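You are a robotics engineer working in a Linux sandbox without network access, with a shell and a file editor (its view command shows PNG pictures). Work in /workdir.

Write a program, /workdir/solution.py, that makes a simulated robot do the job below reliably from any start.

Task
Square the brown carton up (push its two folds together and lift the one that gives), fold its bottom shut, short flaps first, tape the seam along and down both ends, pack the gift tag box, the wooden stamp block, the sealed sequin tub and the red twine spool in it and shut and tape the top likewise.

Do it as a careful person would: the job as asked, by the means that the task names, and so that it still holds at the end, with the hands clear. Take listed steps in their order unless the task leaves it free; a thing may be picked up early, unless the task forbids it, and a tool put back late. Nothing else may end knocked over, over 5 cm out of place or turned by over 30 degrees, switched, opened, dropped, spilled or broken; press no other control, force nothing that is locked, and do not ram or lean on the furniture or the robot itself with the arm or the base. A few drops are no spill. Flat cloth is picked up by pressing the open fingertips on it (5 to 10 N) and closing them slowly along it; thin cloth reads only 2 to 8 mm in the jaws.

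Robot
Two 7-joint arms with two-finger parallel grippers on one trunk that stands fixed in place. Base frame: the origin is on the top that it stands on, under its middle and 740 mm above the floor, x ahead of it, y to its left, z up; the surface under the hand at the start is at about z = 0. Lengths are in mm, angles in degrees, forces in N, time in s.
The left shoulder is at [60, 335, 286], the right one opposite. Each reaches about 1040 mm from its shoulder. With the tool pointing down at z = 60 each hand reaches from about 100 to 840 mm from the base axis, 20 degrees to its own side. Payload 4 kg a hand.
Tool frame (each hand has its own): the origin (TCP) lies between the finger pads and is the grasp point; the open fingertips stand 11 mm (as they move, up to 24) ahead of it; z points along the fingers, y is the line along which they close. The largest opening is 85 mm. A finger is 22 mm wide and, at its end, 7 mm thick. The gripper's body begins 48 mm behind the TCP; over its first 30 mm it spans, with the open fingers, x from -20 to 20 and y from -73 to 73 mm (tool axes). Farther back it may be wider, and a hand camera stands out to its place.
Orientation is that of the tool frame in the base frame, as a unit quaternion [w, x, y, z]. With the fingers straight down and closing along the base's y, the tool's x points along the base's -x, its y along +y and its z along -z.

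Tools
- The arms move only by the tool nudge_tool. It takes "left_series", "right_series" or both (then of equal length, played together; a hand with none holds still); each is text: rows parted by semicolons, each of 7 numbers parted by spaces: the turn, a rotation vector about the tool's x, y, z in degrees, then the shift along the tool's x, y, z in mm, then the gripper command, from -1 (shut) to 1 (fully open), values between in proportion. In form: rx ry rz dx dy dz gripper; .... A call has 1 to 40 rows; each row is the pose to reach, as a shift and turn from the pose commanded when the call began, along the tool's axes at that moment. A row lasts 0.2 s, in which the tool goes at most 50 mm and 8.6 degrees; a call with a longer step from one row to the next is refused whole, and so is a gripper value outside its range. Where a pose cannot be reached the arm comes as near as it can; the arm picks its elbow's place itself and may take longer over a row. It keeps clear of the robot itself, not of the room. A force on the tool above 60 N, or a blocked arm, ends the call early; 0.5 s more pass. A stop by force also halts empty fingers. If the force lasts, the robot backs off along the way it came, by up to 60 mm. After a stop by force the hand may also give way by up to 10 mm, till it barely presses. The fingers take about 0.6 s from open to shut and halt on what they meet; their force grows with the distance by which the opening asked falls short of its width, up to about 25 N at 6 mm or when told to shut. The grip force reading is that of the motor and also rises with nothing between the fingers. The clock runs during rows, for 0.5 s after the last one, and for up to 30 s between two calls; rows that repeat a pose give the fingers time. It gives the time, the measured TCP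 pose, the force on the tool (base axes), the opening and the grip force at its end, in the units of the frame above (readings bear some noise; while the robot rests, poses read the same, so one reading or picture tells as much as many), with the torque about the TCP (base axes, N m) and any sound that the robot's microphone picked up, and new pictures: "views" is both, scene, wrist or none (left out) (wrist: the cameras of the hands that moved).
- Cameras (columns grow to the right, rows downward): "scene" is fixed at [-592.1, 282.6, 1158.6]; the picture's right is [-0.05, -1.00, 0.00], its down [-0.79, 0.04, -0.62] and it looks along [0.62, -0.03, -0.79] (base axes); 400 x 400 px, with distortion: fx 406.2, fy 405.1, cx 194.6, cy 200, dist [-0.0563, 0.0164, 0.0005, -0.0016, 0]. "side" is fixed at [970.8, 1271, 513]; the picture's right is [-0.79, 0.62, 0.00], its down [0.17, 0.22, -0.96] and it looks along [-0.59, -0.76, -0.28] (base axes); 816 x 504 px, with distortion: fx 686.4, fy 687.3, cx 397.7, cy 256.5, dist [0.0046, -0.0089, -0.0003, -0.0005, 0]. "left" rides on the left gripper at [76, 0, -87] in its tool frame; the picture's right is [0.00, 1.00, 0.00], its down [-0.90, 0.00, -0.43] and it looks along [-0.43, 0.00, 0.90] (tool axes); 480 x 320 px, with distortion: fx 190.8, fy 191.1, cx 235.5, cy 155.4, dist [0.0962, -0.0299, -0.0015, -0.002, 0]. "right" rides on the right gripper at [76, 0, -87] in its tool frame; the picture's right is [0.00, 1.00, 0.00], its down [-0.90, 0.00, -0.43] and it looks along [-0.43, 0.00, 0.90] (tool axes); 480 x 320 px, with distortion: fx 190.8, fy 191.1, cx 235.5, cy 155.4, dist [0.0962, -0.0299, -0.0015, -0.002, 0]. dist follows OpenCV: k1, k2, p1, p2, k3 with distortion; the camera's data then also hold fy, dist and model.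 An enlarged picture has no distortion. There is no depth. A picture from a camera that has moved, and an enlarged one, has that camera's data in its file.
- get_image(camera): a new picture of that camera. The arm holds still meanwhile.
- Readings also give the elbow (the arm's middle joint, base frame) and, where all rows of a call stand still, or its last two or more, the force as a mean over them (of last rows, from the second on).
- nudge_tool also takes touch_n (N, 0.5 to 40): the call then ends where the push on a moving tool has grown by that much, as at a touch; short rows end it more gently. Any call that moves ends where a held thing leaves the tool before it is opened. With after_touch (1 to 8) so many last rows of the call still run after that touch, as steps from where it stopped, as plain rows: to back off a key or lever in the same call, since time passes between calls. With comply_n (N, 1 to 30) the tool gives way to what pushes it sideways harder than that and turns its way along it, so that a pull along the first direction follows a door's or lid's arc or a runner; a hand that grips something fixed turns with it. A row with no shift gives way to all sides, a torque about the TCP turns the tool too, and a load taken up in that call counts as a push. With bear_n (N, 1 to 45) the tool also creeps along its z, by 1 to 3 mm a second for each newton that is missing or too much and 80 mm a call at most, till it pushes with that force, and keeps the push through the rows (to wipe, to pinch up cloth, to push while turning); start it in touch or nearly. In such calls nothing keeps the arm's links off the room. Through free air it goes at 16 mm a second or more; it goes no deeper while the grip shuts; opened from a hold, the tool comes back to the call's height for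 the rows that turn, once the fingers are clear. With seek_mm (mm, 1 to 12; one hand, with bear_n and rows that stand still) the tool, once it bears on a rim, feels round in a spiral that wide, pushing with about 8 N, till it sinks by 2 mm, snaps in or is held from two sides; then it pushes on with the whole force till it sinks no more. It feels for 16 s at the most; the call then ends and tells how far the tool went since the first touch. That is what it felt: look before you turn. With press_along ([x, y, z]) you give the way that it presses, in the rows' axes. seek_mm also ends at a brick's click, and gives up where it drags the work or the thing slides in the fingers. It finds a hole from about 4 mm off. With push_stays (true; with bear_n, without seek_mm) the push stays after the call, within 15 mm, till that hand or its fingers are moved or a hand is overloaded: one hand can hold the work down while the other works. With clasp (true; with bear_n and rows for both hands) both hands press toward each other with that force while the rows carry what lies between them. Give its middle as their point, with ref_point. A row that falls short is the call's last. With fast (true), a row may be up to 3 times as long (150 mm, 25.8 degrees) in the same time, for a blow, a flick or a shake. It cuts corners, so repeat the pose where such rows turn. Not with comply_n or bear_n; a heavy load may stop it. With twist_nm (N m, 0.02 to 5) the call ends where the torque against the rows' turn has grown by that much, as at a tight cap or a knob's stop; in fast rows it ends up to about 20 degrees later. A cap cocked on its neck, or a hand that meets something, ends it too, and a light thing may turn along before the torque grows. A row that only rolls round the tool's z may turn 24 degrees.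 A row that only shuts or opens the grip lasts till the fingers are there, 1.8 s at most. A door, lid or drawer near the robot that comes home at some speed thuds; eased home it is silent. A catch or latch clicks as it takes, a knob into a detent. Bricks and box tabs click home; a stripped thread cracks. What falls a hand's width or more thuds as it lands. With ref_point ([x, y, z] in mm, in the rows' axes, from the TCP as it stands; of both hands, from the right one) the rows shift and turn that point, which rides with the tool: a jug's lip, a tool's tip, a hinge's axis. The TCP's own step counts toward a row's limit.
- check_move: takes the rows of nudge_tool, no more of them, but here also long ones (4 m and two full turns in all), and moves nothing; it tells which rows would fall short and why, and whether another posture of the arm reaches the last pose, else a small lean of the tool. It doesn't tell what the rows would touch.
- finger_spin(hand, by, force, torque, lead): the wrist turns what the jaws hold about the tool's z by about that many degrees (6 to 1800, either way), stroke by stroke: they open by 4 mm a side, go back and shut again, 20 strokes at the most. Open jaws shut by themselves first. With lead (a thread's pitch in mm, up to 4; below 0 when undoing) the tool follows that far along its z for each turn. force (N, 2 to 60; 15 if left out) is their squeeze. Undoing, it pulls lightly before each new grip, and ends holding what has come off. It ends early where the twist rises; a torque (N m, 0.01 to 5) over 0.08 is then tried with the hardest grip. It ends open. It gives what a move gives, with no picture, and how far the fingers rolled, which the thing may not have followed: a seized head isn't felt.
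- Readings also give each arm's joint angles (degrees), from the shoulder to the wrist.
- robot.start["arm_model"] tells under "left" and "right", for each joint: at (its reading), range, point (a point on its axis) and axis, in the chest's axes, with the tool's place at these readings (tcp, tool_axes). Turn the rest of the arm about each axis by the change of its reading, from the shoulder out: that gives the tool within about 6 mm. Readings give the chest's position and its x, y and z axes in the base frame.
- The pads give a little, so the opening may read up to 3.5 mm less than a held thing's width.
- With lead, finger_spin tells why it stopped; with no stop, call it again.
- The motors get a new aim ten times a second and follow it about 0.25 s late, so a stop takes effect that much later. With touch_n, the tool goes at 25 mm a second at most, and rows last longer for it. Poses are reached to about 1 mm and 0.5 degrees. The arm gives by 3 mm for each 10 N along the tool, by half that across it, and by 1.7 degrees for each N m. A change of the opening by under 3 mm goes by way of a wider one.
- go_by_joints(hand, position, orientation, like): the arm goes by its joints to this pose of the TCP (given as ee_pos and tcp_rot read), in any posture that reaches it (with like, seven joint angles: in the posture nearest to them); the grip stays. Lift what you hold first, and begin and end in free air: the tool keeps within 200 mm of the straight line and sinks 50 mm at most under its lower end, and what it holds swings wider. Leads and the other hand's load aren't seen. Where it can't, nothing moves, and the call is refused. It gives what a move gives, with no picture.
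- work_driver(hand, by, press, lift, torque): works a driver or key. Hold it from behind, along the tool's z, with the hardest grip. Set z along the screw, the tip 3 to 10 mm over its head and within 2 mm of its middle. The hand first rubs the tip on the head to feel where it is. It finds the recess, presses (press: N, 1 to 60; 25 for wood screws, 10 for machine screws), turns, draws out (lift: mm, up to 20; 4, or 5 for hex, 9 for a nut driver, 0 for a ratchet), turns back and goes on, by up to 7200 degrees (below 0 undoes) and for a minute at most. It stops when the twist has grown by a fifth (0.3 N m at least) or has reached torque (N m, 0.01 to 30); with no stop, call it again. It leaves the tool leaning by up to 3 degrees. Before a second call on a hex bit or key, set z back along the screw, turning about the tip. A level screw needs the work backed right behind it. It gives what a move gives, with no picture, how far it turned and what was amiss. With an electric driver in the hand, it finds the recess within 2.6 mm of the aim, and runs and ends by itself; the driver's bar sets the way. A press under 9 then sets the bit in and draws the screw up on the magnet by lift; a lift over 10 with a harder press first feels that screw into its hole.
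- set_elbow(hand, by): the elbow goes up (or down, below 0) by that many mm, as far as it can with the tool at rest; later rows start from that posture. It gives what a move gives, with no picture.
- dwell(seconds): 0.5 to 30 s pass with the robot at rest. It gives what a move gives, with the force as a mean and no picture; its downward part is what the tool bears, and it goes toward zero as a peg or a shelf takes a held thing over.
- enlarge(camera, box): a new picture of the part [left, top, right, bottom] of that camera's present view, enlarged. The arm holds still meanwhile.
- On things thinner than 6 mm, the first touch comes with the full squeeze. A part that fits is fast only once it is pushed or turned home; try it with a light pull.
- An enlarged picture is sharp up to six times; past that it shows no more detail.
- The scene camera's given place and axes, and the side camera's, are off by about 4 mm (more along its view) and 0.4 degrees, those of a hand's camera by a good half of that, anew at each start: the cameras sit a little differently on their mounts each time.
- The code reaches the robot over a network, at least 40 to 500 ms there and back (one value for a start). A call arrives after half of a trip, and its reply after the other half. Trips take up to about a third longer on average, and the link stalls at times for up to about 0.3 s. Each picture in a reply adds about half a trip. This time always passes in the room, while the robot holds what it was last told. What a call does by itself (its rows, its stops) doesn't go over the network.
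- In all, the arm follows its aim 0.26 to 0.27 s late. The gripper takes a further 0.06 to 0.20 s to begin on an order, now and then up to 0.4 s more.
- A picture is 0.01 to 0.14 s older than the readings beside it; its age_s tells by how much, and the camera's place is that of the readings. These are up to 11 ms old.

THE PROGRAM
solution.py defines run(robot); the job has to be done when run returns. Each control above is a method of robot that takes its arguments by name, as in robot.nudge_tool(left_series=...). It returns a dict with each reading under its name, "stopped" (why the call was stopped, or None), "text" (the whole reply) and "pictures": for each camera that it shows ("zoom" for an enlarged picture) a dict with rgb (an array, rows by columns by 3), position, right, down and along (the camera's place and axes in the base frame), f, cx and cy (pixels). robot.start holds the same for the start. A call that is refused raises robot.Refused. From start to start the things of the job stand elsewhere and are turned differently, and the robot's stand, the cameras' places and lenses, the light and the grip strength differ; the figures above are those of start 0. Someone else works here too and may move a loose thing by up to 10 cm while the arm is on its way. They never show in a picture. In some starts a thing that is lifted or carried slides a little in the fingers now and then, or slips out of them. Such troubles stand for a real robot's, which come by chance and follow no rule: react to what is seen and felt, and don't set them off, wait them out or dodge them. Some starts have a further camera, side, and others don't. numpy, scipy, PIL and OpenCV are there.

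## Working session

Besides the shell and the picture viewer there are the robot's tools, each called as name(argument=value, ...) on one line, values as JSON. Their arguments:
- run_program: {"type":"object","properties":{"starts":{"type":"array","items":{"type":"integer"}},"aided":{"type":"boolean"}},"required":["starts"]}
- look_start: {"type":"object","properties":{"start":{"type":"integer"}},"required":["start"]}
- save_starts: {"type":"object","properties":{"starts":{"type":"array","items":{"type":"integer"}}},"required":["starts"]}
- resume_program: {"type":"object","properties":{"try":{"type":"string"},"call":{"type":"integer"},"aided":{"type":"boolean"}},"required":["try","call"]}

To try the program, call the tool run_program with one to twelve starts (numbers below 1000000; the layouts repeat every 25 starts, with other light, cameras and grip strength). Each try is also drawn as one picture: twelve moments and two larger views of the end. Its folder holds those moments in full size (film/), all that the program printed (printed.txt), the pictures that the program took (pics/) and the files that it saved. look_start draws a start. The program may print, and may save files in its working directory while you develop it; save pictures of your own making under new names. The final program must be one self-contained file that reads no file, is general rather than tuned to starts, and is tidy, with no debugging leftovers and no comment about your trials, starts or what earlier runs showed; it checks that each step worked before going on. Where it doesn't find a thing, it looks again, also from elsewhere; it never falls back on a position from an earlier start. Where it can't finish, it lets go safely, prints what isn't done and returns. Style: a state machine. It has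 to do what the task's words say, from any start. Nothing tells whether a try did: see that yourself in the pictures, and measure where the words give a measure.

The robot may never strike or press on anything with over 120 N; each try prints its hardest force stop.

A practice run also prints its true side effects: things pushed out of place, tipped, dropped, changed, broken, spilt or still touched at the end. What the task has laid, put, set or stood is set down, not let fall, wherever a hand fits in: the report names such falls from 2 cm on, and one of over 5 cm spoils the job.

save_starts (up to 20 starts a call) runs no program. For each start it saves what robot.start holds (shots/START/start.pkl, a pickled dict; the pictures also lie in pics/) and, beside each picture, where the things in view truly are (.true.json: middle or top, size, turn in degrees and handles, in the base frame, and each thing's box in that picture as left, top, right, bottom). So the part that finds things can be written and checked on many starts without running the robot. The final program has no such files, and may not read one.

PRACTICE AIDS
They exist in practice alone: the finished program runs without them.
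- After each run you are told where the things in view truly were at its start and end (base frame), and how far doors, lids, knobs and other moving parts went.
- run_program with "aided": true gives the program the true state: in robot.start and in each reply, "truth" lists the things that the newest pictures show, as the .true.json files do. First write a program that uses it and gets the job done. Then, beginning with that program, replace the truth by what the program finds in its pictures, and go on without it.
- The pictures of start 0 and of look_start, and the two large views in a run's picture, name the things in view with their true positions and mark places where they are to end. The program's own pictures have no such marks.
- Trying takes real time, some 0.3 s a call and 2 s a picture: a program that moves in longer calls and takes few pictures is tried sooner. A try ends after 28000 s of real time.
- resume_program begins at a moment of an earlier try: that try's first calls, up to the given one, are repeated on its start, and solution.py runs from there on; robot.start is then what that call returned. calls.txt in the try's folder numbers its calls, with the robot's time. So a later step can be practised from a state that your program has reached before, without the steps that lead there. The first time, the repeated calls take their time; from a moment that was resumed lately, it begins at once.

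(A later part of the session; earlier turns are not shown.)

```bash
cd /workdir && cat src/f_moves.py
```

```text
# ---------------------------------------------------------------------------------------------- poses for each step

STATION = Spot((314, 280), 45)          # where both arms reach all sides of the carton
HANDOVER = Spot((170, -180), -90)       # where both arms can take the tape gun
EASY_REACH = 520
# Where each hand waits, first choice first: bearing and distance from its shoulder, and height.
RESTS = {'left': ((18, 480, 320), (55, 420, 400), (100, 350, 400)),
         'right': ((83, 410, 320), (62, 300, 400), (20, 300, 400), (-45, 300, 400), (-80, 350, 400))}
FOLD_PAST = 140                         # card springs back, so each crease is folded further than it is to stay
SHORT_FLAP_PAST = {'bottom up': 138, 'upright': 117}
BITE = 7                                # how far the hands press in on the folds
SPIN = 140                              # the hands' spin that rolls the carton by a quarter turn
TAIL = 48                               # how far the tape goes down each end wall
# Postures of the left arm from which the whole stroke of the tape gun can be made.
STROKE_POSTURES = vec([-1, -72, -50, 125, -28, 66, -164], [-10, -80, -40, 125, -37, 74, -150],
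                      [-20, -88, -30, 125, -43, 85, -138])
STROKE_ELBOW = 606                      # the height of its elbow that leads on from the middle of the stroke


def view_from(target, distance, side, lean=0):
    """The pose from which the hand's camera looks down on target, past the open fingers, from that side."""
    orientation = leaning(heading(side), lean)
    camera = target + distance * (UP * cos(lean + 11) + heading(side) * sin(lean + 11))
    return camera - orientation @ HAND_CAMERA, orientation, OPEN


def grip_pose(spot, point, turn, opening):
    """The fingertips straight down at a point of a thing that is slid along the bench."""
    return fingertips_at(spot.at(*point), leaning(heading(spot.yaw + turn), 0), opening)


def fold_poses(flat, opened, tipped, slid, bite=0.0):
    """Both hands at the folds of a carton that is opened, tipped up on its middle crease and slid by so much."""
    crease = flat.at(slid - LONG_WALL / 2, z=2)
    left = crease + LONG_WALL * (flat.x * cos(tipped) + UP * sin(tipped))
    right = crease + SHORT_WALL * (-flat.x * cos(opened - tipped) + UP * sin(opened - tipped))
    poses = []
    for fold, out, lean in ((left, flat.x, np.interp(opened, [45, 120], [0, 30])), (right, -flat.x, tipped * .4)):
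        orientation = leaning(out, lean, camera=flat.x)
        across = out * cos(lean) - UP * sin(lean)
        overlap = np.interp(fold[2], [2, 12, 110], [-22 * sin(lean), 0, 8])
        poses.append(fingertips_at(fold + across * 11 - out * bite + orientation[:, 2] * overlap, orientation, 42))
    return poses


def clasp_poses(carton, height, spin, gap=0.0):
    """Both hands' fingertips on the middles of the end walls, each hand spun about its own axis."""
    return [fingertips_at(carton.at(side * (HALF_LENGTH + 1 + gap), z=height),
                          leaning(carton.x * side, 35) @ rot(UP, -side * spin), normal=carton.x * side)
            for side in (1, -1)]


def on_flap(hinge, inward, angle, radius):
    """A point on the outside of a flap that is folded in by that angle, and the flap's normal."""
    normal = UP * sin(angle) - inward * cos(angle)
    return hinge + radius * (inward * sin(angle) + UP * cos(angle)) + 2 * normal, normal


def flap_pose(hinge, inward, angle, radius, orientation):
    point, normal = on_flap(hinge, inward, angle, radius)
    return fingertips_at(point, orientation, normal=normal)


def short_flap_poses(carton, middle, side, spin, last):
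    """One hand folding the short flap at its own end past level, as it springs back."""
    hinge, out = carton.at(side * HALF_LENGTH, 0, middle + SHORT_HINGE), carton.x * side
    orientation = leaning(out, 30) @ rot(UP, spin)
    return [flap_pose(hinge, -out, angle, 52, orientation) for angle in sweep(-22, last)]


def astride_pose(carton, middle, height):
    """The left hand's open fingertips over the ends of both short flaps, leaving room for the back flap."""
    return fingertips_at(carton.at(0, 33, middle + SHORT_HINGE + height), leaning(-carton.y, 8, camera=carton.y), OPEN)


def long_flap_poses(carton, middle, side, x, orientation, first, last):
    """One hand folding the front (side 1) or the back (side -1) long flap."""
    hinge = carton.at(x, side * HALF_WIDTH, middle + LONG_HINGE)
    return [flap_pose(hinge, -side * carton.y, angle, 54, orientation) for angle in sweep(first, last)]


def edge_poses(carton, middle, x, orientation):
    """The ends of the shut fingers on the back flap's edge, drawing it in. Their weight keeps the carton in place."""
    hinge = carton.at(x, -HALF_WIDTH, middle + LONG_HINGE)
    return [fingertips_at(hinge + FLAP * (carton.y * sin(angle) + UP * cos(angle)), orientation)
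            for angle in sweep(0, 42, 4)]


def seam_pose(carton, height, opening):
    """The right hand's fingertips either side of the seam, near the end that the tape gun comes to last."""
    orientation = leaning(heading(carton.yaw - 110), 20, camera=heading(carton.yaw - 150))
    return fingertips_at(carton.at(48, 0, height + 5.5), orientation, opening)


def aside_pose(carton, height):
    """The right hand's fingertips on the back flap, out of the tape gun's way."""
    return fingertips_at(carton.at(48, -56, height), leaning(-carton.y, 25), normal=UP)


def gun_grip_pose(gun):
    return gun.place(GUN_GRIP[0]) + UP * GUN_HEIGHT, gun.axes @ GUN_GRIP[1]


def gun_lifts(gun):
    """Ways up from the bench for the hand with the gun: straight, or first out from under what stands over it."""
    grip = gun_grip_pose(gun)
    return [[shifted(grip, gun.x * x + gun.y * y + UP * z) for x, y, z in ((0, 0, 0), (0, 0, 15), (*out, 25), (*out, 160))]
            for out in ((0, 0), (0, -30), (-50, 0), (-30, -50), (0, 30))]


def roller_pose(carton, x, z, lean, tilt):
    """The hand's pose with the gun's roller there over the seam, its handle leaning forward and tilted back."""
    gun = rot(carton.x, tilt) @ axes(carton.y, -UP * cos(lean) - carton.x * sin(lean))
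    return carton.at(x, 0, z) + gun @ (GUN_GRIP[0] - ROLLER), gun @ GUN_GRIP[1]


def stroke_poses(carton, lid, tilt):
    """The first half of the tape gun's stroke: up the near end wall and along the seam."""
    wall, top = HALF_LENGTH + ROLLER_RADIUS, lid + ROLLER_RADIUS
    points = ((-wall - 30, lid, -30), (-wall, lid - TAIL, -30), (-wall, top, -24), (-104, top, -19), (-85, top, -15),
              (-65, top, -10), (0, top, 0))
    return [roller_pose(carton, *point, tilt) for point in points]


def packing_poses(carton, item):
    """The hand's way with an item: over the carton, down its middle, over the item's place and down on it."""
    orientation = leaning(carton.x * np.sign(item.lean), abs(item.lean))
    rest = FLOOR + item.support + item.hold
    heights = OPEN_END + LID + item.hold + 30, 80 + item.hold, rest + 20, rest
    places = item.place * .6, item.place * .6, item.place, item.place
    return [(carton.at(x, 0, z), orientation) for x, z in zip(places, heights)]


class Floor:
    """Finds room on the bench, and ways along it, for the things that are slid about."""

    def __init__(self, bench, leaflet, bases):
        self.bench, self.leaflet = bench, leaflet.outline(*LEAFLET)
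        self.left_base = bases[0]
        self.posts = [disc(centre, 52) for centre in (*bases, vec(0, 0))]

    def room(self, outline, others=(), overhang=0):
        """The gap that an outline keeps to the leaflet, the robot's feet, the bench's edges and the others."""
        inside = self.bench.local(np.c_[outline, np.zeros(len(outline))])[:, :2]
        edges = min(overhang - inside.max(), (inside - [BENCH[0][0], BENCH[1][0]]).min())
        if edges < -20:
            return edges
        return min(edges, *[apart(outline, other) for other in (self.leaflet, *self.posts, *others)])

    def flat_place(self):
        """Where the flat carton has room to open."""
        def worth(spot):
            away = .03 * norm(spot.centre - STATION.centre) + .3 * abs(spot.yaw - STATION.yaw)
            return min(self.room(spot.outline(*FLAT), overhang=30), 14) - away

        return max((STATION.moved(x, y, turn) for x in (0, 20, *range(120, 211, 15)) for y in range(0, 101, 4)
                    for turn in (0, 4, -4, 8, -8)), key=worth)

    def nearest_free(self, shape, home, others):
        """The place nearest to home that keeps clear of the others and within reach of the left arm."""
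        def cost(spot):
            stretch = max(0, norm(spot.centre - self.left_base) - EASY_REACH)
            return norm(spot.centre - home.centre) + 2.5 * abs(spot.yaw - home.yaw) + stretch

        shifts = range(-440, 441, 20)
        spots = [Spot(home.centre + self.bench.x * x + self.bench.y * y, home.yaw + turn)
                 for x in shifts for y in shifts for turn in (0, 15, -15, 30, -30, 45, -45)]
        enough, best = min(10, self.room(home.outline(*shape), overhang=25)), (-math.inf, None)
        for spot in sorted(spots, key=cost):
            room = self.room(spot.outline(*shape), others, overhang=25)
            if room >= enough:
                return spot
            if room > best[0] + 2:
                best = room, spot
        return best[1]

    def way(self, shape, start, goal, others):
        """Places that lead smoothly from start to goal, past the leaflet and the others."""
        others = [self.leaflet, *others]
        needs = [min(14, *[apart(end.outline(*shape), other) for end in (start, goal)]) for other in others]
        aside, count = heading(bearing(goal.centre - start.centre) + 90), int(norm(goal.centre - start.centre) / 50) + 2
        costs, ways, last = np.zeros(1), [[start]], start.outline(*shape)[None]
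        for share in np.arange(1, count + 1) / count:
            straight = start.toward(goal, share)
            spots = [goal] if share == 1 else [Spot(straight.centre + aside * by, straight.yaw + turn)
                                               for by in range(-150, 151, 10) for turn in range(-30, 31, 10)]
            outlines = np.array([spot.outline(*shape) for spot in spots])
            lack = [sum(max(0, need - apart(outline, other)) for other, need in zip(others, needs))
                    for outline in outlines]
            totals = costs + ((outlines[:, None] - last) ** 2).sum((2, 3)) / 2000
            ways = [ways[before] + [spot] for before, spot in zip(totals.argmin(1), spots)]
            costs, last = totals.min(1) + lack, outlines
        return ways[0]

    def parking(self, tray, flat):
        """Where the tray is out of the way of all that is done with the carton."""
        flat_place = self.flat_place()
        core = (FLAT[0][0] + 15, FLAT[0][1]), (FLAT[1][0] + 15, FLAT[1][1] - 15)
        work = [hull(np.r_[flat.outline(*core), flat_place.outline(*core)]), flat_place.outline(*FLAT),
                flat_place.outline((0, 150), (-130, 130)), flat_place.outline((0, 190), (-30, 30)),
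                STATION.outline((-150, 150), (-90, 140))]
        return self.nearest_free(TRAY, tray, work)
```

```bash
cd /workdir && sed -n 1,330p src/g_job.py
```

```text
# ---------------------------------------------------------------------------------------------- the job

class Job:
    """The state machine. Each state is a method that returns the name of the next one."""

    TRIES = 4

    def __init__(self, robot):
        self.rig = Rig(robot)
        self.left, self.right = self.rig.left, self.rig.right
        self.bench = self.leaflet = self.floor = None
        self.carton = self.tray = self.tray_home = self.gun = self.gun_home = self.gun_rest = None
        self.items = {}
        self.stance, self.tilt, self.eased = 'flat', 0, 0.0
        self.done = []

    def run(self, state='survey'):
        failures = {}
        while state:
            try:
                state = self.enter(state)
            except Trouble as trouble:
                failures[state] = failures.get(state, 0) + 1
                print(f'{state}: {trouble}')
                self.let_go()
                if failures[state] >= self.TRIES:
                    print('Given up. Done:', self.done)
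                    return

    def enter(self, state):
        return getattr(self, state)()

    # ------------------------------------------------------------------ looking

    def furnish(self):
        """Tells the planner where things were last seen."""
        scenery = self.rig.scenery = {}
        if self.bench:
            scenery['room'] = room_solids(self.bench)
        if self.leaflet:
            scenery['leaflet'] = leaflet_solids(self.leaflet)
        if self.carton and self.stance in STANCES:
            scenery['carton'] = carton_solids(self.carton, self.stance)
        if self.gun:
            scenery['gun'] = gun_solids(self.gun)
        for item in ITEMS:
            if item.name in self.items:
                scenery[item.name] = item_solids(item, self.items[item.name])

    def look(self, what, views, find):
        """Looks for a thing, view after view. A view is a hand, what it aims at and a choice of poses for it."""
        rig = self.rig
        for hand, target, poses in views:
            number = rig.best(hand, [[pose] for pose in poses], enough=30, least=5, ignoring=('other arm',))
            if number is None:
                continue
            position, orientation, _ = pose = poses[number]
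            try:
                self.make_room(hand, [pose], sight=Rod(target, position + orientation @ HAND_CAMERA, 70, 'sight'))
                rig.travel(hand, [pose])
            except Trouble as trouble:
                print(f'looking for the {what}: {trouble}')
                continue
            found = find(rig.picture(hand.name))
            if found:
                return found
        raise Trouble(f'cannot find the {what}')

    def views_of(self, target, distance, hand=None, side=None):
        """Views down on target, the nearer free hand's first; then from other sides and from farther off."""
        hands = [hand] if hand else [hand for hand in (self.left, self.right) if hand.load is None]
        hands.sort(key=lambda hand: norm(hand.chain.base - target))
        views = []
        for (turn, more), hand in itertools.product(((0, 0), (90, 80), (-90, 140)), hands):
            first, home = bearing(hand.pose[1][:, 0]) if side is None else side, bearing(hand.chain.base - target)
            poses = [view_from(target, distance + more, first + turn + by) for by in (0, 45, -45, 90, -90, 135, -135, 180)]
            views.append((hand, target, poses + [view_from(target, distance + more, home + turn / 3, lean) for lean in (15, 30)]))
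        return views

    def look_at_flat(self):
        self.carton = self.look('flat carton', self.views_of(self.carton.at(-60), 380),
                                lambda view: find_flat(view, self.carton))
        return self.carton

    def look_at_carton(self, shut=False):
        middle, _, top = STANCES[self.stance]
        target = self.carton.at(z=middle + LID if shut else top)
        self.carton = self.look('carton', self.views_of(target, 290),
                                lambda view: find_carton(view, self.carton, self.stance, shut))
        self.furnish()
        return self.carton

    def look_at_tray(self):
        self.tray, self.items = self.look('tray', self.views_of(self.tray.centre, 380),
                                          lambda view: find_tray(view, self.tray))
        self.furnish()
        return self.tray

    def look_at_gun(self, hand):
        grip, middle = (*gun_grip_pose(self.gun), 52), self.gun.at(100)
        views = [(hand, middle, [shifted(grip, UP * height - self.gun.x * back) for back in (30, 70, 110)])
                 for height in (190, 270)]
        self.gun = self.look('tape gun', views + self.views_of(middle, 400, hand), lambda view: find_gun(view, self.gun))
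        self.furnish()
        return self.gun

    # ------------------------------------------------------------------ small moves

    def rest(self, hand, later=()):
        """Takes the hand to the first of its waiting places where it has room, turning it no more than need be."""
        orientations = [leaning(heading(side), 0) for side in range(0, 360, 45)]
        orientations.sort(key=lambda orientation: norm(turn_between(hand.pose[1], orientation)))
        choices = [[(hand.chain.base + heading(side) * distance + UP * height, orientation)]
                   for side, distance, height in RESTS[hand.name] for orientation in orientations]
        number = self.rig.best(hand, choices, enough=35, least=10, later=later)
        if number is not None:
            self.rig.travel(hand, choices[number], later=later)
        return number is not None

    def make_room(self, hand, poses, ignoring=(), sight=None, **options):
        """Takes the other arm out of the way of this hand's poses, and out of its sight, unless it is so."""
        rig, other = self.rig, self.rig.other(hand)
        alone, together = (rig.rate(hand, poses, (*ignoring, *more), **options) for more in (['other arm'], []))
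        cramped = alone and (not together or together[0][1] < min(alone[0][1] - 2, 35))
        if cramped or sight and other.chain.gaps(other.q, other.shape(), [sight])[0].min() < 0:
            for q, _ in alone[:12:3]:
                later = [hand.chain.swept(q, poses, hand.shape())] + [sight] * bool(sight)
                if self.rest(other, later):
                    return

    def reach(self, hand, poses, **options):
        """Takes the hand to the first of the poses, with the other arm out of their way."""
        self.make_room(hand, poses, **options)
        self.rig.travel(hand, poses, **options)

    def rise(self, hand, by):
        self.rig.go(hand, shifted(hand.pose, UP * by))

    def feel_bench(self, hand, pose):
        """Lowers the fingertips to the bench under the pose, and leaves them just over it."""
        self.rig.go(hand, shifted(pose, UP * 8))
        if not self.rig.go(hand, shifted(pose, UP * -14), touch_n=2):
            raise Trouble('the fingertips do not meet the bench')
        self.rig.go(hand, shifted(hand.measured, UP * 1.5))

    def press(self, hand, direction, force, stiffness):
        """Shifts the hand along direction till it pushes with about that force. Gives the shift."""
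        total = 0.0
        for _ in range(6):
            missing = force + hand.force @ direction
            if abs(missing) < .2 * force:
                return total
            step = np.clip(missing / stiffness, -6, 6)
            pose = shifted(hand.pose, direction * step)
            self.rig.go(hand, pose, pose, pose, mm=3)
            total += step
        if -hand.force @ direction < .5 * force:
            raise Trouble(f'the {hand.name} hand meets nothing to press on')
        return total

    def hold_down(self, hand, force):
        """Leaves the hand pressing down with that force while the other one works."""
        self.rig.go(hand, *[hand.pose] * 8, bear_n=force, press_along=(-UP @ hand.pose[1]).tolist(), push_stays=True)
        if hand.force[2] < .6 * force:
            raise Trouble(f'the {hand.name} hand has no hold on the carton')

    def reach_to_slide(self, hands, way, grips, ignoring):
        """Takes a hand over one of the grips on a thing. Gives it and its poses along as much of the way as it can go."""
        for count, hand in itertools.product(range(len(way), 1, -2), hands):
            choices = []
            for grip in grips:
                poses = [grip_pose(spot, *grip) for spot in way[:count]]
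                choices.append([shifted(poses[0], UP * 110), *poses, shifted(poses[-1], UP * 110)])
            number = self.rig.best(hand, choices, enough=12, least=4, ignoring=('other arm', *ignoring))
            if number is not None:
                self.reach(hand, choices[number], ignoring=ignoring)
                return hand, choices[number][1:-1]
        raise Trouble('no hand can slide it')

    def drag(self, hands, way, height, offsets):
        """Slides the carton along the way, pressing on it at that height and at one of the offsets along it."""
        rig = self.rig
        grips = [((x, 0, height), turn, OPEN) for x, turn in itertools.product(offsets, (0, -45, -90, 45, 180, 135))]
        hand, poses = self.reach_to_slide(hands, way, grips, ('carton',))
        rig.go(hand, shifted(poses[0], UP * 12))
        if not rig.go(hand, shifted(poses[0], UP * -8), touch_n=6):
            raise Trouble('the fingertips do not meet the carton')
        rig.go(hand, *[hand.pose] * 4, bear_n=10)
        sunk = UP * (hand.pose[0][2] - poses[0][0][2])
        rig.go(hand, *[shifted(pose, sunk) for pose in poses[1:]], mm=15, deg=3, bear_n=10)
        self.rise(hand, 110)
        self.carton = way[len(poses) - 1]
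        self.furnish()

    def slide_tray(self, goal):
        """Pinches the tray's rim and slides the tray to goal."""
        rig, hand, tray = self.rig, self.left, self.tray
        carton = self.carton.outline(*(FLAT if self.stance == 'flat' else STANDING))
        way = self.floor.way(TRAY, tray, goal, [carton, *self.floor.posts])
        pull = unit(tray.local(goal.centre) + 1e-6)
        half_x, half_y = TRAY[0][1] - 2, TRAY[1][1] - 2
        rim = [(side * half_x, y, 90) for side in (1, -1) for y in np.linspace(-110, 110, 9)]
        rim += [(x, side * half_y, 0) for side in (1, -1) for x in np.linspace(-70, 70, 5)]
        rim.sort(key=lambda point: abs(point[0] * pull[1] - point[1] * pull[0]) - .2 * (point[:2] @ pull[:2]))
        solids = [solid for name in self.items for solid in rig.scenery[name]]
        grips = [((x, y, TRAY_FLOOR + 2.5), turn + flip, 24) for x, y, turn in rim for flip in (0, 180)]
        grips = [grip for grip in grips if hand_room(grip_pose(tray, *grip), 24, solids) > 3]
        _, poses = self.reach_to_slide([hand], way, grips, tuple(self.items))
        goal = way[len(poses) - 1]
        rig.go(hand, shifted(poses[0], UP * 70))
        if rig.go(hand, poses[0], touch_n=8) and hand.pose[0][2] > poses[0][0][2] + 3:
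            raise Trouble('the fingers land on something beside the rim')
        rig.grip(hand, SHUT)
        rig.go(hand, *[pose[:2] for pose in poses[1:]], mm=12, deg=3)
        rig.grip(hand, 24)
        self.rise(hand, 110)
        self.tray = goal
        self.items = {name: Spot(goal.place(tray.local(spot.centre)), spot.yaw + goal.yaw - tray.yaw)
                      for name, spot in self.items.items()}
        self.furnish()

    def lift_gun(self, hand):
        rig, gun = self.rig, self.gun
        grip = gun_grip_pose(gun)
        self.reach(hand, [(grip[0] + UP * 110, grip[1], 52), grip, shifted(grip, UP * 160)], ignoring=('gun',))
        rig.go(hand, shifted(grip, UP * 50))
        rig.go(hand, grip, touch_n=8)
        rig.grip(hand, SHUT)
        if abs(hand.width - HANDLE) > 5:
            rig.grip(hand, 52)
            raise Trouble('the handle is not in the fingers')
        hand.load, hand.weight, self.gun = GUN_IN_HAND, GUN_WEIGHT, None
        self.gun_home = self.gun_home or gun
        self.furnish()
        rig.go(hand, *rig.choose(hand, gun_lifts(gun), enough=15, least=-30, like=hand.q)[1:], mm=15)

    def lay_gun(self, hand, spot):
        rig = self.rig
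        ways = [way[::-1] for way in gun_lifts(spot)]
        *down, grip = rig.choose(hand, ways, enough=15, least=-30, ignoring=('other arm',))
        self.reach(hand, down)
        rig.go(hand, *down[1:], mm=20)
        rig.go(hand, shifted(grip, UP * -6), touch_n=5)
        hand.load, hand.weight, self.gun = None, 0.0, spot
        rig.grip(hand, 52)
        rig.go(hand, shifted(grip, UP * 110))
        self.furnish()

    def let_go(self):
        for hand in (self.left, self.right):
            try:
                self.rise(hand, 60)
            except Trouble as trouble:
                print(trouble)

    # ------------------------------------------------------------------ states: getting ready

    def survey(self):
        self.rise(self.left, 380 - self.left.pose[0][2])
        self.bench, self.leaflet, self.carton, self.tray, self.items = self.look(
            'things on the bench', self.views_of(vec(230, 170, 0), 520, self.left, 135), find_layout)
        self.floor = Floor(self.bench, self.leaflet, [self.left.chain.base, self.right.chain.base])
        self.furnish()
        return 'seek_gun' if apart(STATION.outline(*STANDING), self.floor.leaflet) > 5 else 'ease_leaflet'

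    def ease_leaflet(self):
        """Eases the near end of the leaflet back by the finger's width or two that the carton needs."""
        rig, hand, leaflet = self.rig, self.left, self.leaflet
        by = min(12 - apart(STATION.outline(*STANDING), self.floor.leaflet), 36 - self.eased)
        if by < 3:
            return 'seek_gun'
        clear, pushed = [grip_pose(leaflet, (185, LEAFLET[1][1] + y, 22), 90, SHUT) for y in (20, -15 - by)]
        self.reach(hand, [shifted(clear, UP * 150), clear, pushed], ignoring=('leaflet',))
        rig.go(hand, clear)
        if rig.go(hand, shifted(pushed, leaflet.y * 11), touch_n=12):
            print('The leaflet does not slide.')
        self.eased += by
        rig.go(hand, clear, shifted(clear, UP * 150))
        return 'survey'

    def seek_gun(self):
        """Searches the rest of the bench for the tape gun, with whichever hand can look there."""
        places = (-1020, -150), (-1050, -450), (-650, -150), (-150, -450)
        views = [view for place in places for view in self.views_of(self.bench.at(*place), 420)[:2]]
        self.gun = self.look('tape gun', views, lambda view: find_gun(view, None))
        self.furnish()
        return 'clear_tray'

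    def clear_tray(self):
        """Slides the tray out of the way of the work, until it is seen to be."""
        tray = self.look_at_tray()
        self.tray_home = self.tray_home or tray
        goal = self.floor.parking(tray, self.carton)
        if goal.near(tray, 25, 8):
            return 'place_flat'
        self.slide_tray(goal)
        return 'clear_tray'

    def place_flat(self):
        """Slides the flat carton to where there is room to open it, until it is seen to be there."""
        flat, goal = self.look_at_flat(), self.floor.flat_place()
        if flat.near(goal, 18, 4) and apart(flat.outline(*FLAT), self.floor.leaflet) > 5:
            return 'square_up'
        way = self.floor.way(FLAT, flat, goal, [self.tray.outline(*TRAY)])
        self.drag((self.right, self.left), way, 8, (-60, -160, 20))
        return 'place_flat'

    # ------------------------------------------------------------------ states: the carton

    def square_up(self):
        """Pushes the folds together, lifts the one that gives and folds the carton past square, as it springs back."""
        rig, left, right, flat = self.rig, self.left, self.right, self.carton
        slide = np.clip(flat.local(STATION.at(x=55))[0], -135, 0)
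        route = [(0, 0, 0), (40, 0, 0), (58, 20, .2 * slide), (90, 38, .4 * slide), (FOLD_PAST, FOLD_PAST - 88, slide)]
        lowering = [fold_poses(flat, 116, tipped, slide)[0] for tipped in sweep(34, 1, 3)]
        outline_poses = [fold_poses(flat, *stage) for stage in route]
        for hand, side, poses in zip((left, right), (1, -1), zip(*outline_poses)):
            ahead = [*poses, *lowering[-1:] * (hand is left)]
            rig.travel(hand, [shifted(poses[0], flat.x * side * 14 + UP * 130), *ahead], ignoring=('other arm',))
        start = outline_poses[0]
        for hand, side, pose in zip((left, right), (1, -1), start):
            self.feel_bench(hand, shifted(pose, flat.x * side * 14))
        rig.go(left, shifted(left.pose, flat.x * -14), mm=6)
        if not rig.go(right, shifted(right.pose, flat.x * 40), touch_n=6):
            raise Trouble('the fingertips do not meet the fold')
        low = right.pose
        rig.go(right, *[low] * 10, shifted(low, UP * 54), mm=3, bear_n=33, press_along=(flat.x @ low[1]).tolist())
        flat = flat.moved(x=BITE)

        def follow(*corners):
```

```bash
cd /workdir && sed -n 330,640p src/g_job.py
```

```text
        def follow(*corners):
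            stages = np.concatenate([np.linspace(a, b, int(np.abs(np.subtract(b, a)).max() / 4) + 2)[1:]
                                     for a, b in zip(corners, corners[1:])])
            rig.move(dict(zip((left, right), zip(*[fold_poses(flat, *stage, BITE) for stage in stages]))))

        follow((22, 0, 0), route[1])
        if -right.force @ flat.x > 24:
            raise Trouble('the fold did not give')
        follow(*route[1:])
        if -right.force @ flat.x < 5:
            raise Trouble('the carton has slipped from between the hands')
        rig.wait(6)
        follow(route[-1], (116, 36, slide))
        lowering = [shifted(pose, flat.x * BITE) for pose in lowering]
        rig.move({left: lowering, right: steps(right.pose, shifted(right.pose, flat.x * -50), len(lowering))})
        rig.go(left, shifted(left.pose, flat.x * 25 + UP * 15), shifted(left.pose, flat.x * 60 + UP * 180), mm=25)
        self.carton, self.stance = flat.moved(x=slide), 'tube'
        self.furnish()
        return 'roll'

    def roll(self):
        """Lifts the carton between the fingertips and turns it a quarter turn about its length by spinning both hands."""
        rig, hands = self.rig, (self.left, self.right)
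        carton = self.look_at_carton(self.stance == 'bottom up')
        after = {'tube': 'bottom up', 'bottom up': 'on its side', 'on its side': 'upright'}[self.stance]
        low, high, down = STANCES[self.stance][0], 168, STANCES[after][0]
        plans = []
        for index, hand in enumerate(hands):
            def plan(first, index=index):
                def poses(gap):
                    stops = [(carton, low + 110, first, 30), (carton, low, first, 18), (carton, low, first, gap),
                             (carton, high, first, gap), (STATION, high, first, gap)]
                    stops += [(STATION, high, spin, gap) for spin in sweep(first, first + SPIN, 8)[1:]]
                    stops += [(STATION, down + by, first + SPIN, apart_by)
                              for by, apart_by in ((15, gap), (-3, gap), (-3, 20), (110, 40))]
                    return [clasp_poses(*stop)[index] for stop in stops]
                return poses

            windows = [plan(first) for first in (-40, -25, -55, -70)]
            number = rig.best(hand, [window(0) for window in windows], ignoring=('carton', 'other arm'))
            if number is None:
                raise Trouble(f'the {hand.name} hand cannot roll the carton there')
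            rig.travel(hand, windows[number](0), ignoring=('carton', 'other arm'))
            plans.append(windows[number])

        def play(first, last, gap, **options):
            rig.move({hand: plan(gap)[first:last] for hand, plan in zip(hands, plans)}, **options)

        def squeeze():
            return (self.left.force - self.right.force) @ carton.x / 2

        play(1, 2, 0)
        gap = -1.0
        for _ in range(5):
            play(2, 3, gap, mm=5)
            if squeeze() > 6.5:
                break
            gap -= min(3.0, (8 - squeeze()) / 2)
        else:
            raise Trouble('the hands find no hold on the carton')
        print('gap', gap, squeeze())
        play(3, -4, gap, mm=15)
        print('squeeze', squeeze())
        play(-4, -3, gap, mm=15)
        play(-3, -1, gap, mm=5)
        play(-1, None, gap)
        self.carton, self.stance = STATION, after
        self.furnish()
        return {'bottom up': 'fold_short', 'on its side': 'roll', 'upright': 'pack'}[after]

    def fold_short(self):
        """Folds both short flaps in at once, so that the carton stays where it is."""
        rig, hands = self.rig, (self.left, self.right)
        carton, middle = self.look_at_carton(), STANCES[self.stance][0]
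        paths = {}
        for hand, side in zip(hands, (1, -1)):
            choices = [short_flap_poses(carton, middle, side, spin, SHORT_FLAP_PAST[self.stance]) for spin in (0, 45, -45, 90, -90)]
            choices = [[shifted(poses[0], UP * 70), *poses] for poses in choices]
            paths[hand] = rig.choose(hand, choices, ignoring=('carton', 'other arm'))
            rig.travel(hand, paths[hand], ignoring=('carton', 'other arm'))
        rig.move(paths, mm=20)
        if min(hand.force[2] for hand in hands) < 1.2:
            raise Trouble('a short flap is not under the fingers')
        snap('short')
        rig.wait(7)
        rig.move({hand: [shifted(hand.pose, UP * 50 + carton.x * side * 15), shifted(hand.pose, UP * 120 + carton.x * side * 90)]
                  for hand, side in zip(hands, (1, -1))}, mm=20)
        return 'fold_long'

    def fold_long(self):
        """The left hand holds the short flaps down till the right has folded a long flap over them; then the other."""
        rig, left, right = self.rig, self.left, self.right
        carton, middle = self.look_at_carton(), STANCES[self.stance][0]
        above, astride = astride_pose(carton, middle, 105), astride_pose(carton, middle, -10)
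        rig.travel(left, [above, astride], ignoring=('carton',))
        rig.go(left, astride_pose(carton, middle, 45))
        rig.go(left, astride, mm=10)
        snap('astride')

        choices = []
        for x, lean, camera in itertools.product((-55, -75), (-115, -150), (-90, 90)):
            orientation = leaning(heading(carton.yaw + lean), 16, camera=heading(carton.yaw + camera))
            edge = edge_poses(carton, middle, x, orientation)
            choices.append([shifted(edge[0], UP * 40), *edge, *long_flap_poses(carton, middle, -1, x, orientation, 55, 68)])
        poses = rig.choose(right, choices, ignoring=('carton',), enough=12)
        rig.travel(right, poses, ignoring=('carton', 'other arm'))
        edge, over = poses[1:-4], poses[-4:]
        rig.go(right, shifted(edge[0], UP * 10))
        if not rig.go(right, shifted(edge[0], UP * -10), touch_n=3):
            raise Trouble('the fingertips miss the edge of the back flap')
        sink = right.pose[0][2] - edge[0][0][2] + -self.press(right, -UP, 12, 2.5)
        print('sink', sink)
        for a, b in ((0, 4), (4, 8), (8, 20)):
            rig.go(right, *[shifted(pose, UP * sink) for pose in edge[a:b]], mm=4)
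            snap('back')
        rig.go(right, *over, mm=6)
        snap('back')
        self.rise(left, 115)
        x = carton.local(right.pose[0] + right.pose[1][:, 2] * tip_reach(SHUT))[0]
        rig.go(right, *long_flap_poses(carton, middle, -1, x, right.pose[1], 70, 92))
        self.press(right, -UP, 12, 2)
        snap('back')

        front = long_flap_poses(carton, middle, 1, -5, leaning(carton.x, 25), -26, 92)
        rig.travel(left, [shifted(front[0], UP * 55), *front], ignoring=('carton', 'other arm'))
        rig.go(left, *front, mm=20)
        self.press(left, -UP, 8, 2)
        snap('front')
        rig.wait(5)
        rig.move({hand: [shifted(hand.pose, UP * 30 + carton.y * side * 25),
                         shifted(hand.pose, UP * 100 + (carton.x * 50 + carton.y * 25) * side)]
                  for hand, side in ((left, 1), (right, -1))}, mm=20)
        return 'take_gun'

    def take_gun(self):
        """The left hand takes the tape gun up; the right one brings it over if it lies too far off."""
        if norm(self.gun.centre - self.left.chain.base) > 680:
            return 'bring_gun'
        self.gun_rest = self.look_at_gun(self.left)
        self.lift_gun(self.left)
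        return 'hold_seam'

    def bring_gun(self):
        others = [STATION.outline((-170, 170), (-130, 150)), self.tray.outline(*TRAY)]
        self.look_at_gun(self.right)
        self.lift_gun(self.right)
        self.lay_gun(self.right, self.floor.nearest_free(GUN, HANDOVER, others))
        return 'take_gun'

    def hold_seam(self):
        """The left hand brings the gun to the carton, and the right one presses both long flaps down."""
        rig, hand = self.rig, self.right
        carton, lid = self.look_at_carton(shut=True), STANCES[self.stance][0] + LID
        strokes = [stroke_poses(carton, lid, tilt) for tilt in range(9)]
        self.tilt = rig.best(self.left, strokes, enough=9, least=0, ignoring=('carton', 'other arm'), like=STROKE_POSTURES)
        if self.tilt is None:
            raise Trouble('the tape gun cannot be run over the carton there')
        stroke = strokes[self.tilt]
        print('tilt', self.tilt)
        self.reach(self.left, stroke, ignoring=('carton',), like=STROKE_POSTURES)
        poses = [seam_pose(carton, lid + 100, OPEN), seam_pose(carton, lid, 30), aside_pose(carton, lid + 25),
                 aside_pose(carton, lid)]
        later = [self.left.chain.swept(self.left.q, stroke[:-1], self.left.shape())]
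        rig.travel(hand, poses, ignoring=('carton', 'other arm'), later=later)
        rig.go(hand, seam_pose(carton, lid + 55, OPEN))
        rig.go(hand, *[seam_pose(carton, lid + height, opening)
                       for height, opening in zip(np.linspace(50, -4, 12), np.linspace(OPEN, 34, 12))])
        self.hold_down(hand, 24)
        return 'tape'

    def tape(self):
        """Runs the gun up one end wall, along the seam and down the other end wall, and cuts the tape."""
        rig, left, right, carton = self.rig, self.left, self.right, self.carton
        lid = STANCES[self.stance][0] + LID
        wall, top = HALF_LENGTH + ROLLER_RADIUS, lid + ROLLER_RADIUS

        def roller(*points, **options):
            return rig.go(left, *[roller_pose(carton, *point, self.tilt) for point in points], **options)

        rig.heard.clear()
        roller((-wall - 14, lid - TAIL, -30))
        if not roller((-wall + 16, lid - TAIL, -30), touch_n=3):
            raise Trouble('the roller does not meet the carton')
        near = (left.pose[0] - roller_pose(carton, 0, lid - TAIL, -30, self.tilt)[0]) @ carton.x
        touch = near
        near += self.press(left, carton.x, 8, .8)
        print('wall', touch, near)
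        roller((near, lid - 5, -30), (near, top, -26), (near + 9, top, -22), mm=5, deg=2)
        top -= self.press(left, -UP, 10, 3.5)
        roller((-65, top, -10), mm=5, deg=2)
        print('top', top - lid, rig.heard)

        rig.go(right, shifted(right.measured, UP * 25), (*aside_pose(carton, lid + 25)[:2], right.opening))
        rig.grip(right, SHUT)
        rig.go(right, aside_pose(carton, lid - 6), mm=8)
        self.hold_down(right, 24)

        far = near + 2 * wall - 6
        roller((0, top, 0), mm=8, deg=3)
        rig.elbow_to(left, STROKE_ELBOW)
        roller((50, top, 10), (far - 14, top, 40), mm=8, deg=3)
        roller((far - 3, top, 45), (far, lid, 48), (far - 3, lid - 8, 48), mm=4, deg=3)
        far -= 3
        far -= self.press(left, -carton.x, 9, .9)
        print('far', far, rig.heard)
        roller((far, lid - TAIL, 48), mm=5)
        print(rig.heard)
        roller((far + 3, lid - TAIL, 32), deg=3)
        print(rig.heard)
        roller((far + 45, lid - 35, 35), (far + 70, lid + 50, 35), mm=20)
        print(rig.heard)
        snap('taped')
        rig.go(right, shifted(right.pose, UP * 25), shifted(right.pose, UP * 80 - carton.x * 70))
        self.done.append('bottom' if self.stance == 'bottom up' else 'top')
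        return 'put_gun_down'

    def put_gun_down(self):
        self.lay_gun(self.left, self.gun_rest)
        return 'return_gun' if 'top' in self.done else 'roll'

    # ------------------------------------------------------------------ states: packing and tidying

    def pack(self):
        """Takes the next thing from the tray and sets it down in the carton."""
        rig, hand = self.rig, self.left
        item = next((item for item in ITEMS if item.name not in self.done), None)
        if item is None:
            return 'fold_short'
        inside = packing_poses(self.look_at_carton(), item)
        spot = self.items[item.name]
        spot = self.items[item.name] = self.look(item.name, self.views_of(spot.at(z=item.size[2]), 260, hand),
                                                 lambda view: find_item(view, item, spot))
        self.furnish()
        opening, ignoring = item.size[1] + 22, ('carton', *self.items)
        others = [solid for name in ignoring if name != item.name for solid in rig.scenery[name]]
        period = 30 if item.round else 90 if item.size[0] == item.size[1] else 180
        sides = sorted(spot.yaw + np.arange(0, 360, period),
                       key=lambda side: abs(wrap(side - bearing(inside[0][1][:, 0]))))
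        picks = [(spot.at(z=TRAY_FLOOR + item.hold), leaning(heading(side), abs(item.lean)), opening) for side in sides]
        picks.sort(key=lambda pick: -min(5, hand_room(pick, opening, others)))
        above, pick = rig.choose(hand, [[shifted(pick, UP * 110), pick] for pick in picks], ignoring=tuple(self.items))
        self.reach(hand, [above, pick], ignoring=tuple(self.items))
        seen = find_item(rig.picture(hand.name), item, spot)
        if not seen or not seen.near(spot, 6):
            self.items[item.name] = seen or spot
            raise Trouble(f'the {item.name} is no longer where it was')
        rig.go(hand, shifted(pick, UP * 55))
        if rig.go(hand, pick, touch_n=6):
            raise Trouble(f'the fingers land on something beside the {item.name}')
        rig.grip(hand, SHUT)
        print('width', hand.width)
        if abs(hand.width - item.size[1]) > 6:
            rig.grip(hand, opening)
            raise Trouble(f'the {item.name} is not in the fingers')
        hand.load = item.in_hand()
        del self.items[item.name]
        self.furnish()
        rig.go(hand, above[:2], mm=25)
        self.reach(hand, inside, ignoring=('carton',), shape=hand_balls(item.size[1]))
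        rig.go(hand, *inside[1:3], mm=15)
        touched = rig.go(hand, shifted(inside[3], UP * -8), touch_n=4)
        print('set', touched, hand.measured[0][2] - inside[3][0][2])
        hand.load = None
        rig.grip(hand, item.size[1] + 12)
        rig.go(hand, shifted(hand.pose, UP * 45), *inside[1::-1], mm=25)
        self.done.append(item.name)
        return 'pack'

    def return_gun(self):
        """The right hand takes the tape gun home if it brought it over."""
        if not self.gun.near(self.gun_home, 120):
            self.look_at_gun(self.right)
            self.lift_gun(self.right)
            self.lay_gun(self.right, self.gun_home)
        return 'make_way'

    def make_way(self):
        """Slides the finished carton off the tray's own place, until it is seen to be."""
        carton = self.look_at_carton(shut=True)
        tray = self.tray.outline(*TRAY)
        goal = self.floor.nearest_free(STANDING, carton, [hull(np.r_[tray, self.tray_home.outline(*TRAY)])])
        if goal.near(carton, 8, 8):
            return 'return_tray'
        way = self.floor.way(STANDING, carton, goal, [tray, *self.floor.posts])
        self.drag((self.left, self.right), way, 2 * LID + 3, (0, 40, -40))
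        return 'make_way'

    def return_tray(self):
        if self.look_at_tray().near(self.tray_home, 15, 8):
            return 'finish'
        self.slide_tray(self.tray_home)
        return 'return_tray'

    def finish(self):
        self.rest(self.left)
        self.rest(self.right)
        print('The carton is packed, shut and taped.')


def run(robot):
    Job(robot).run()
```

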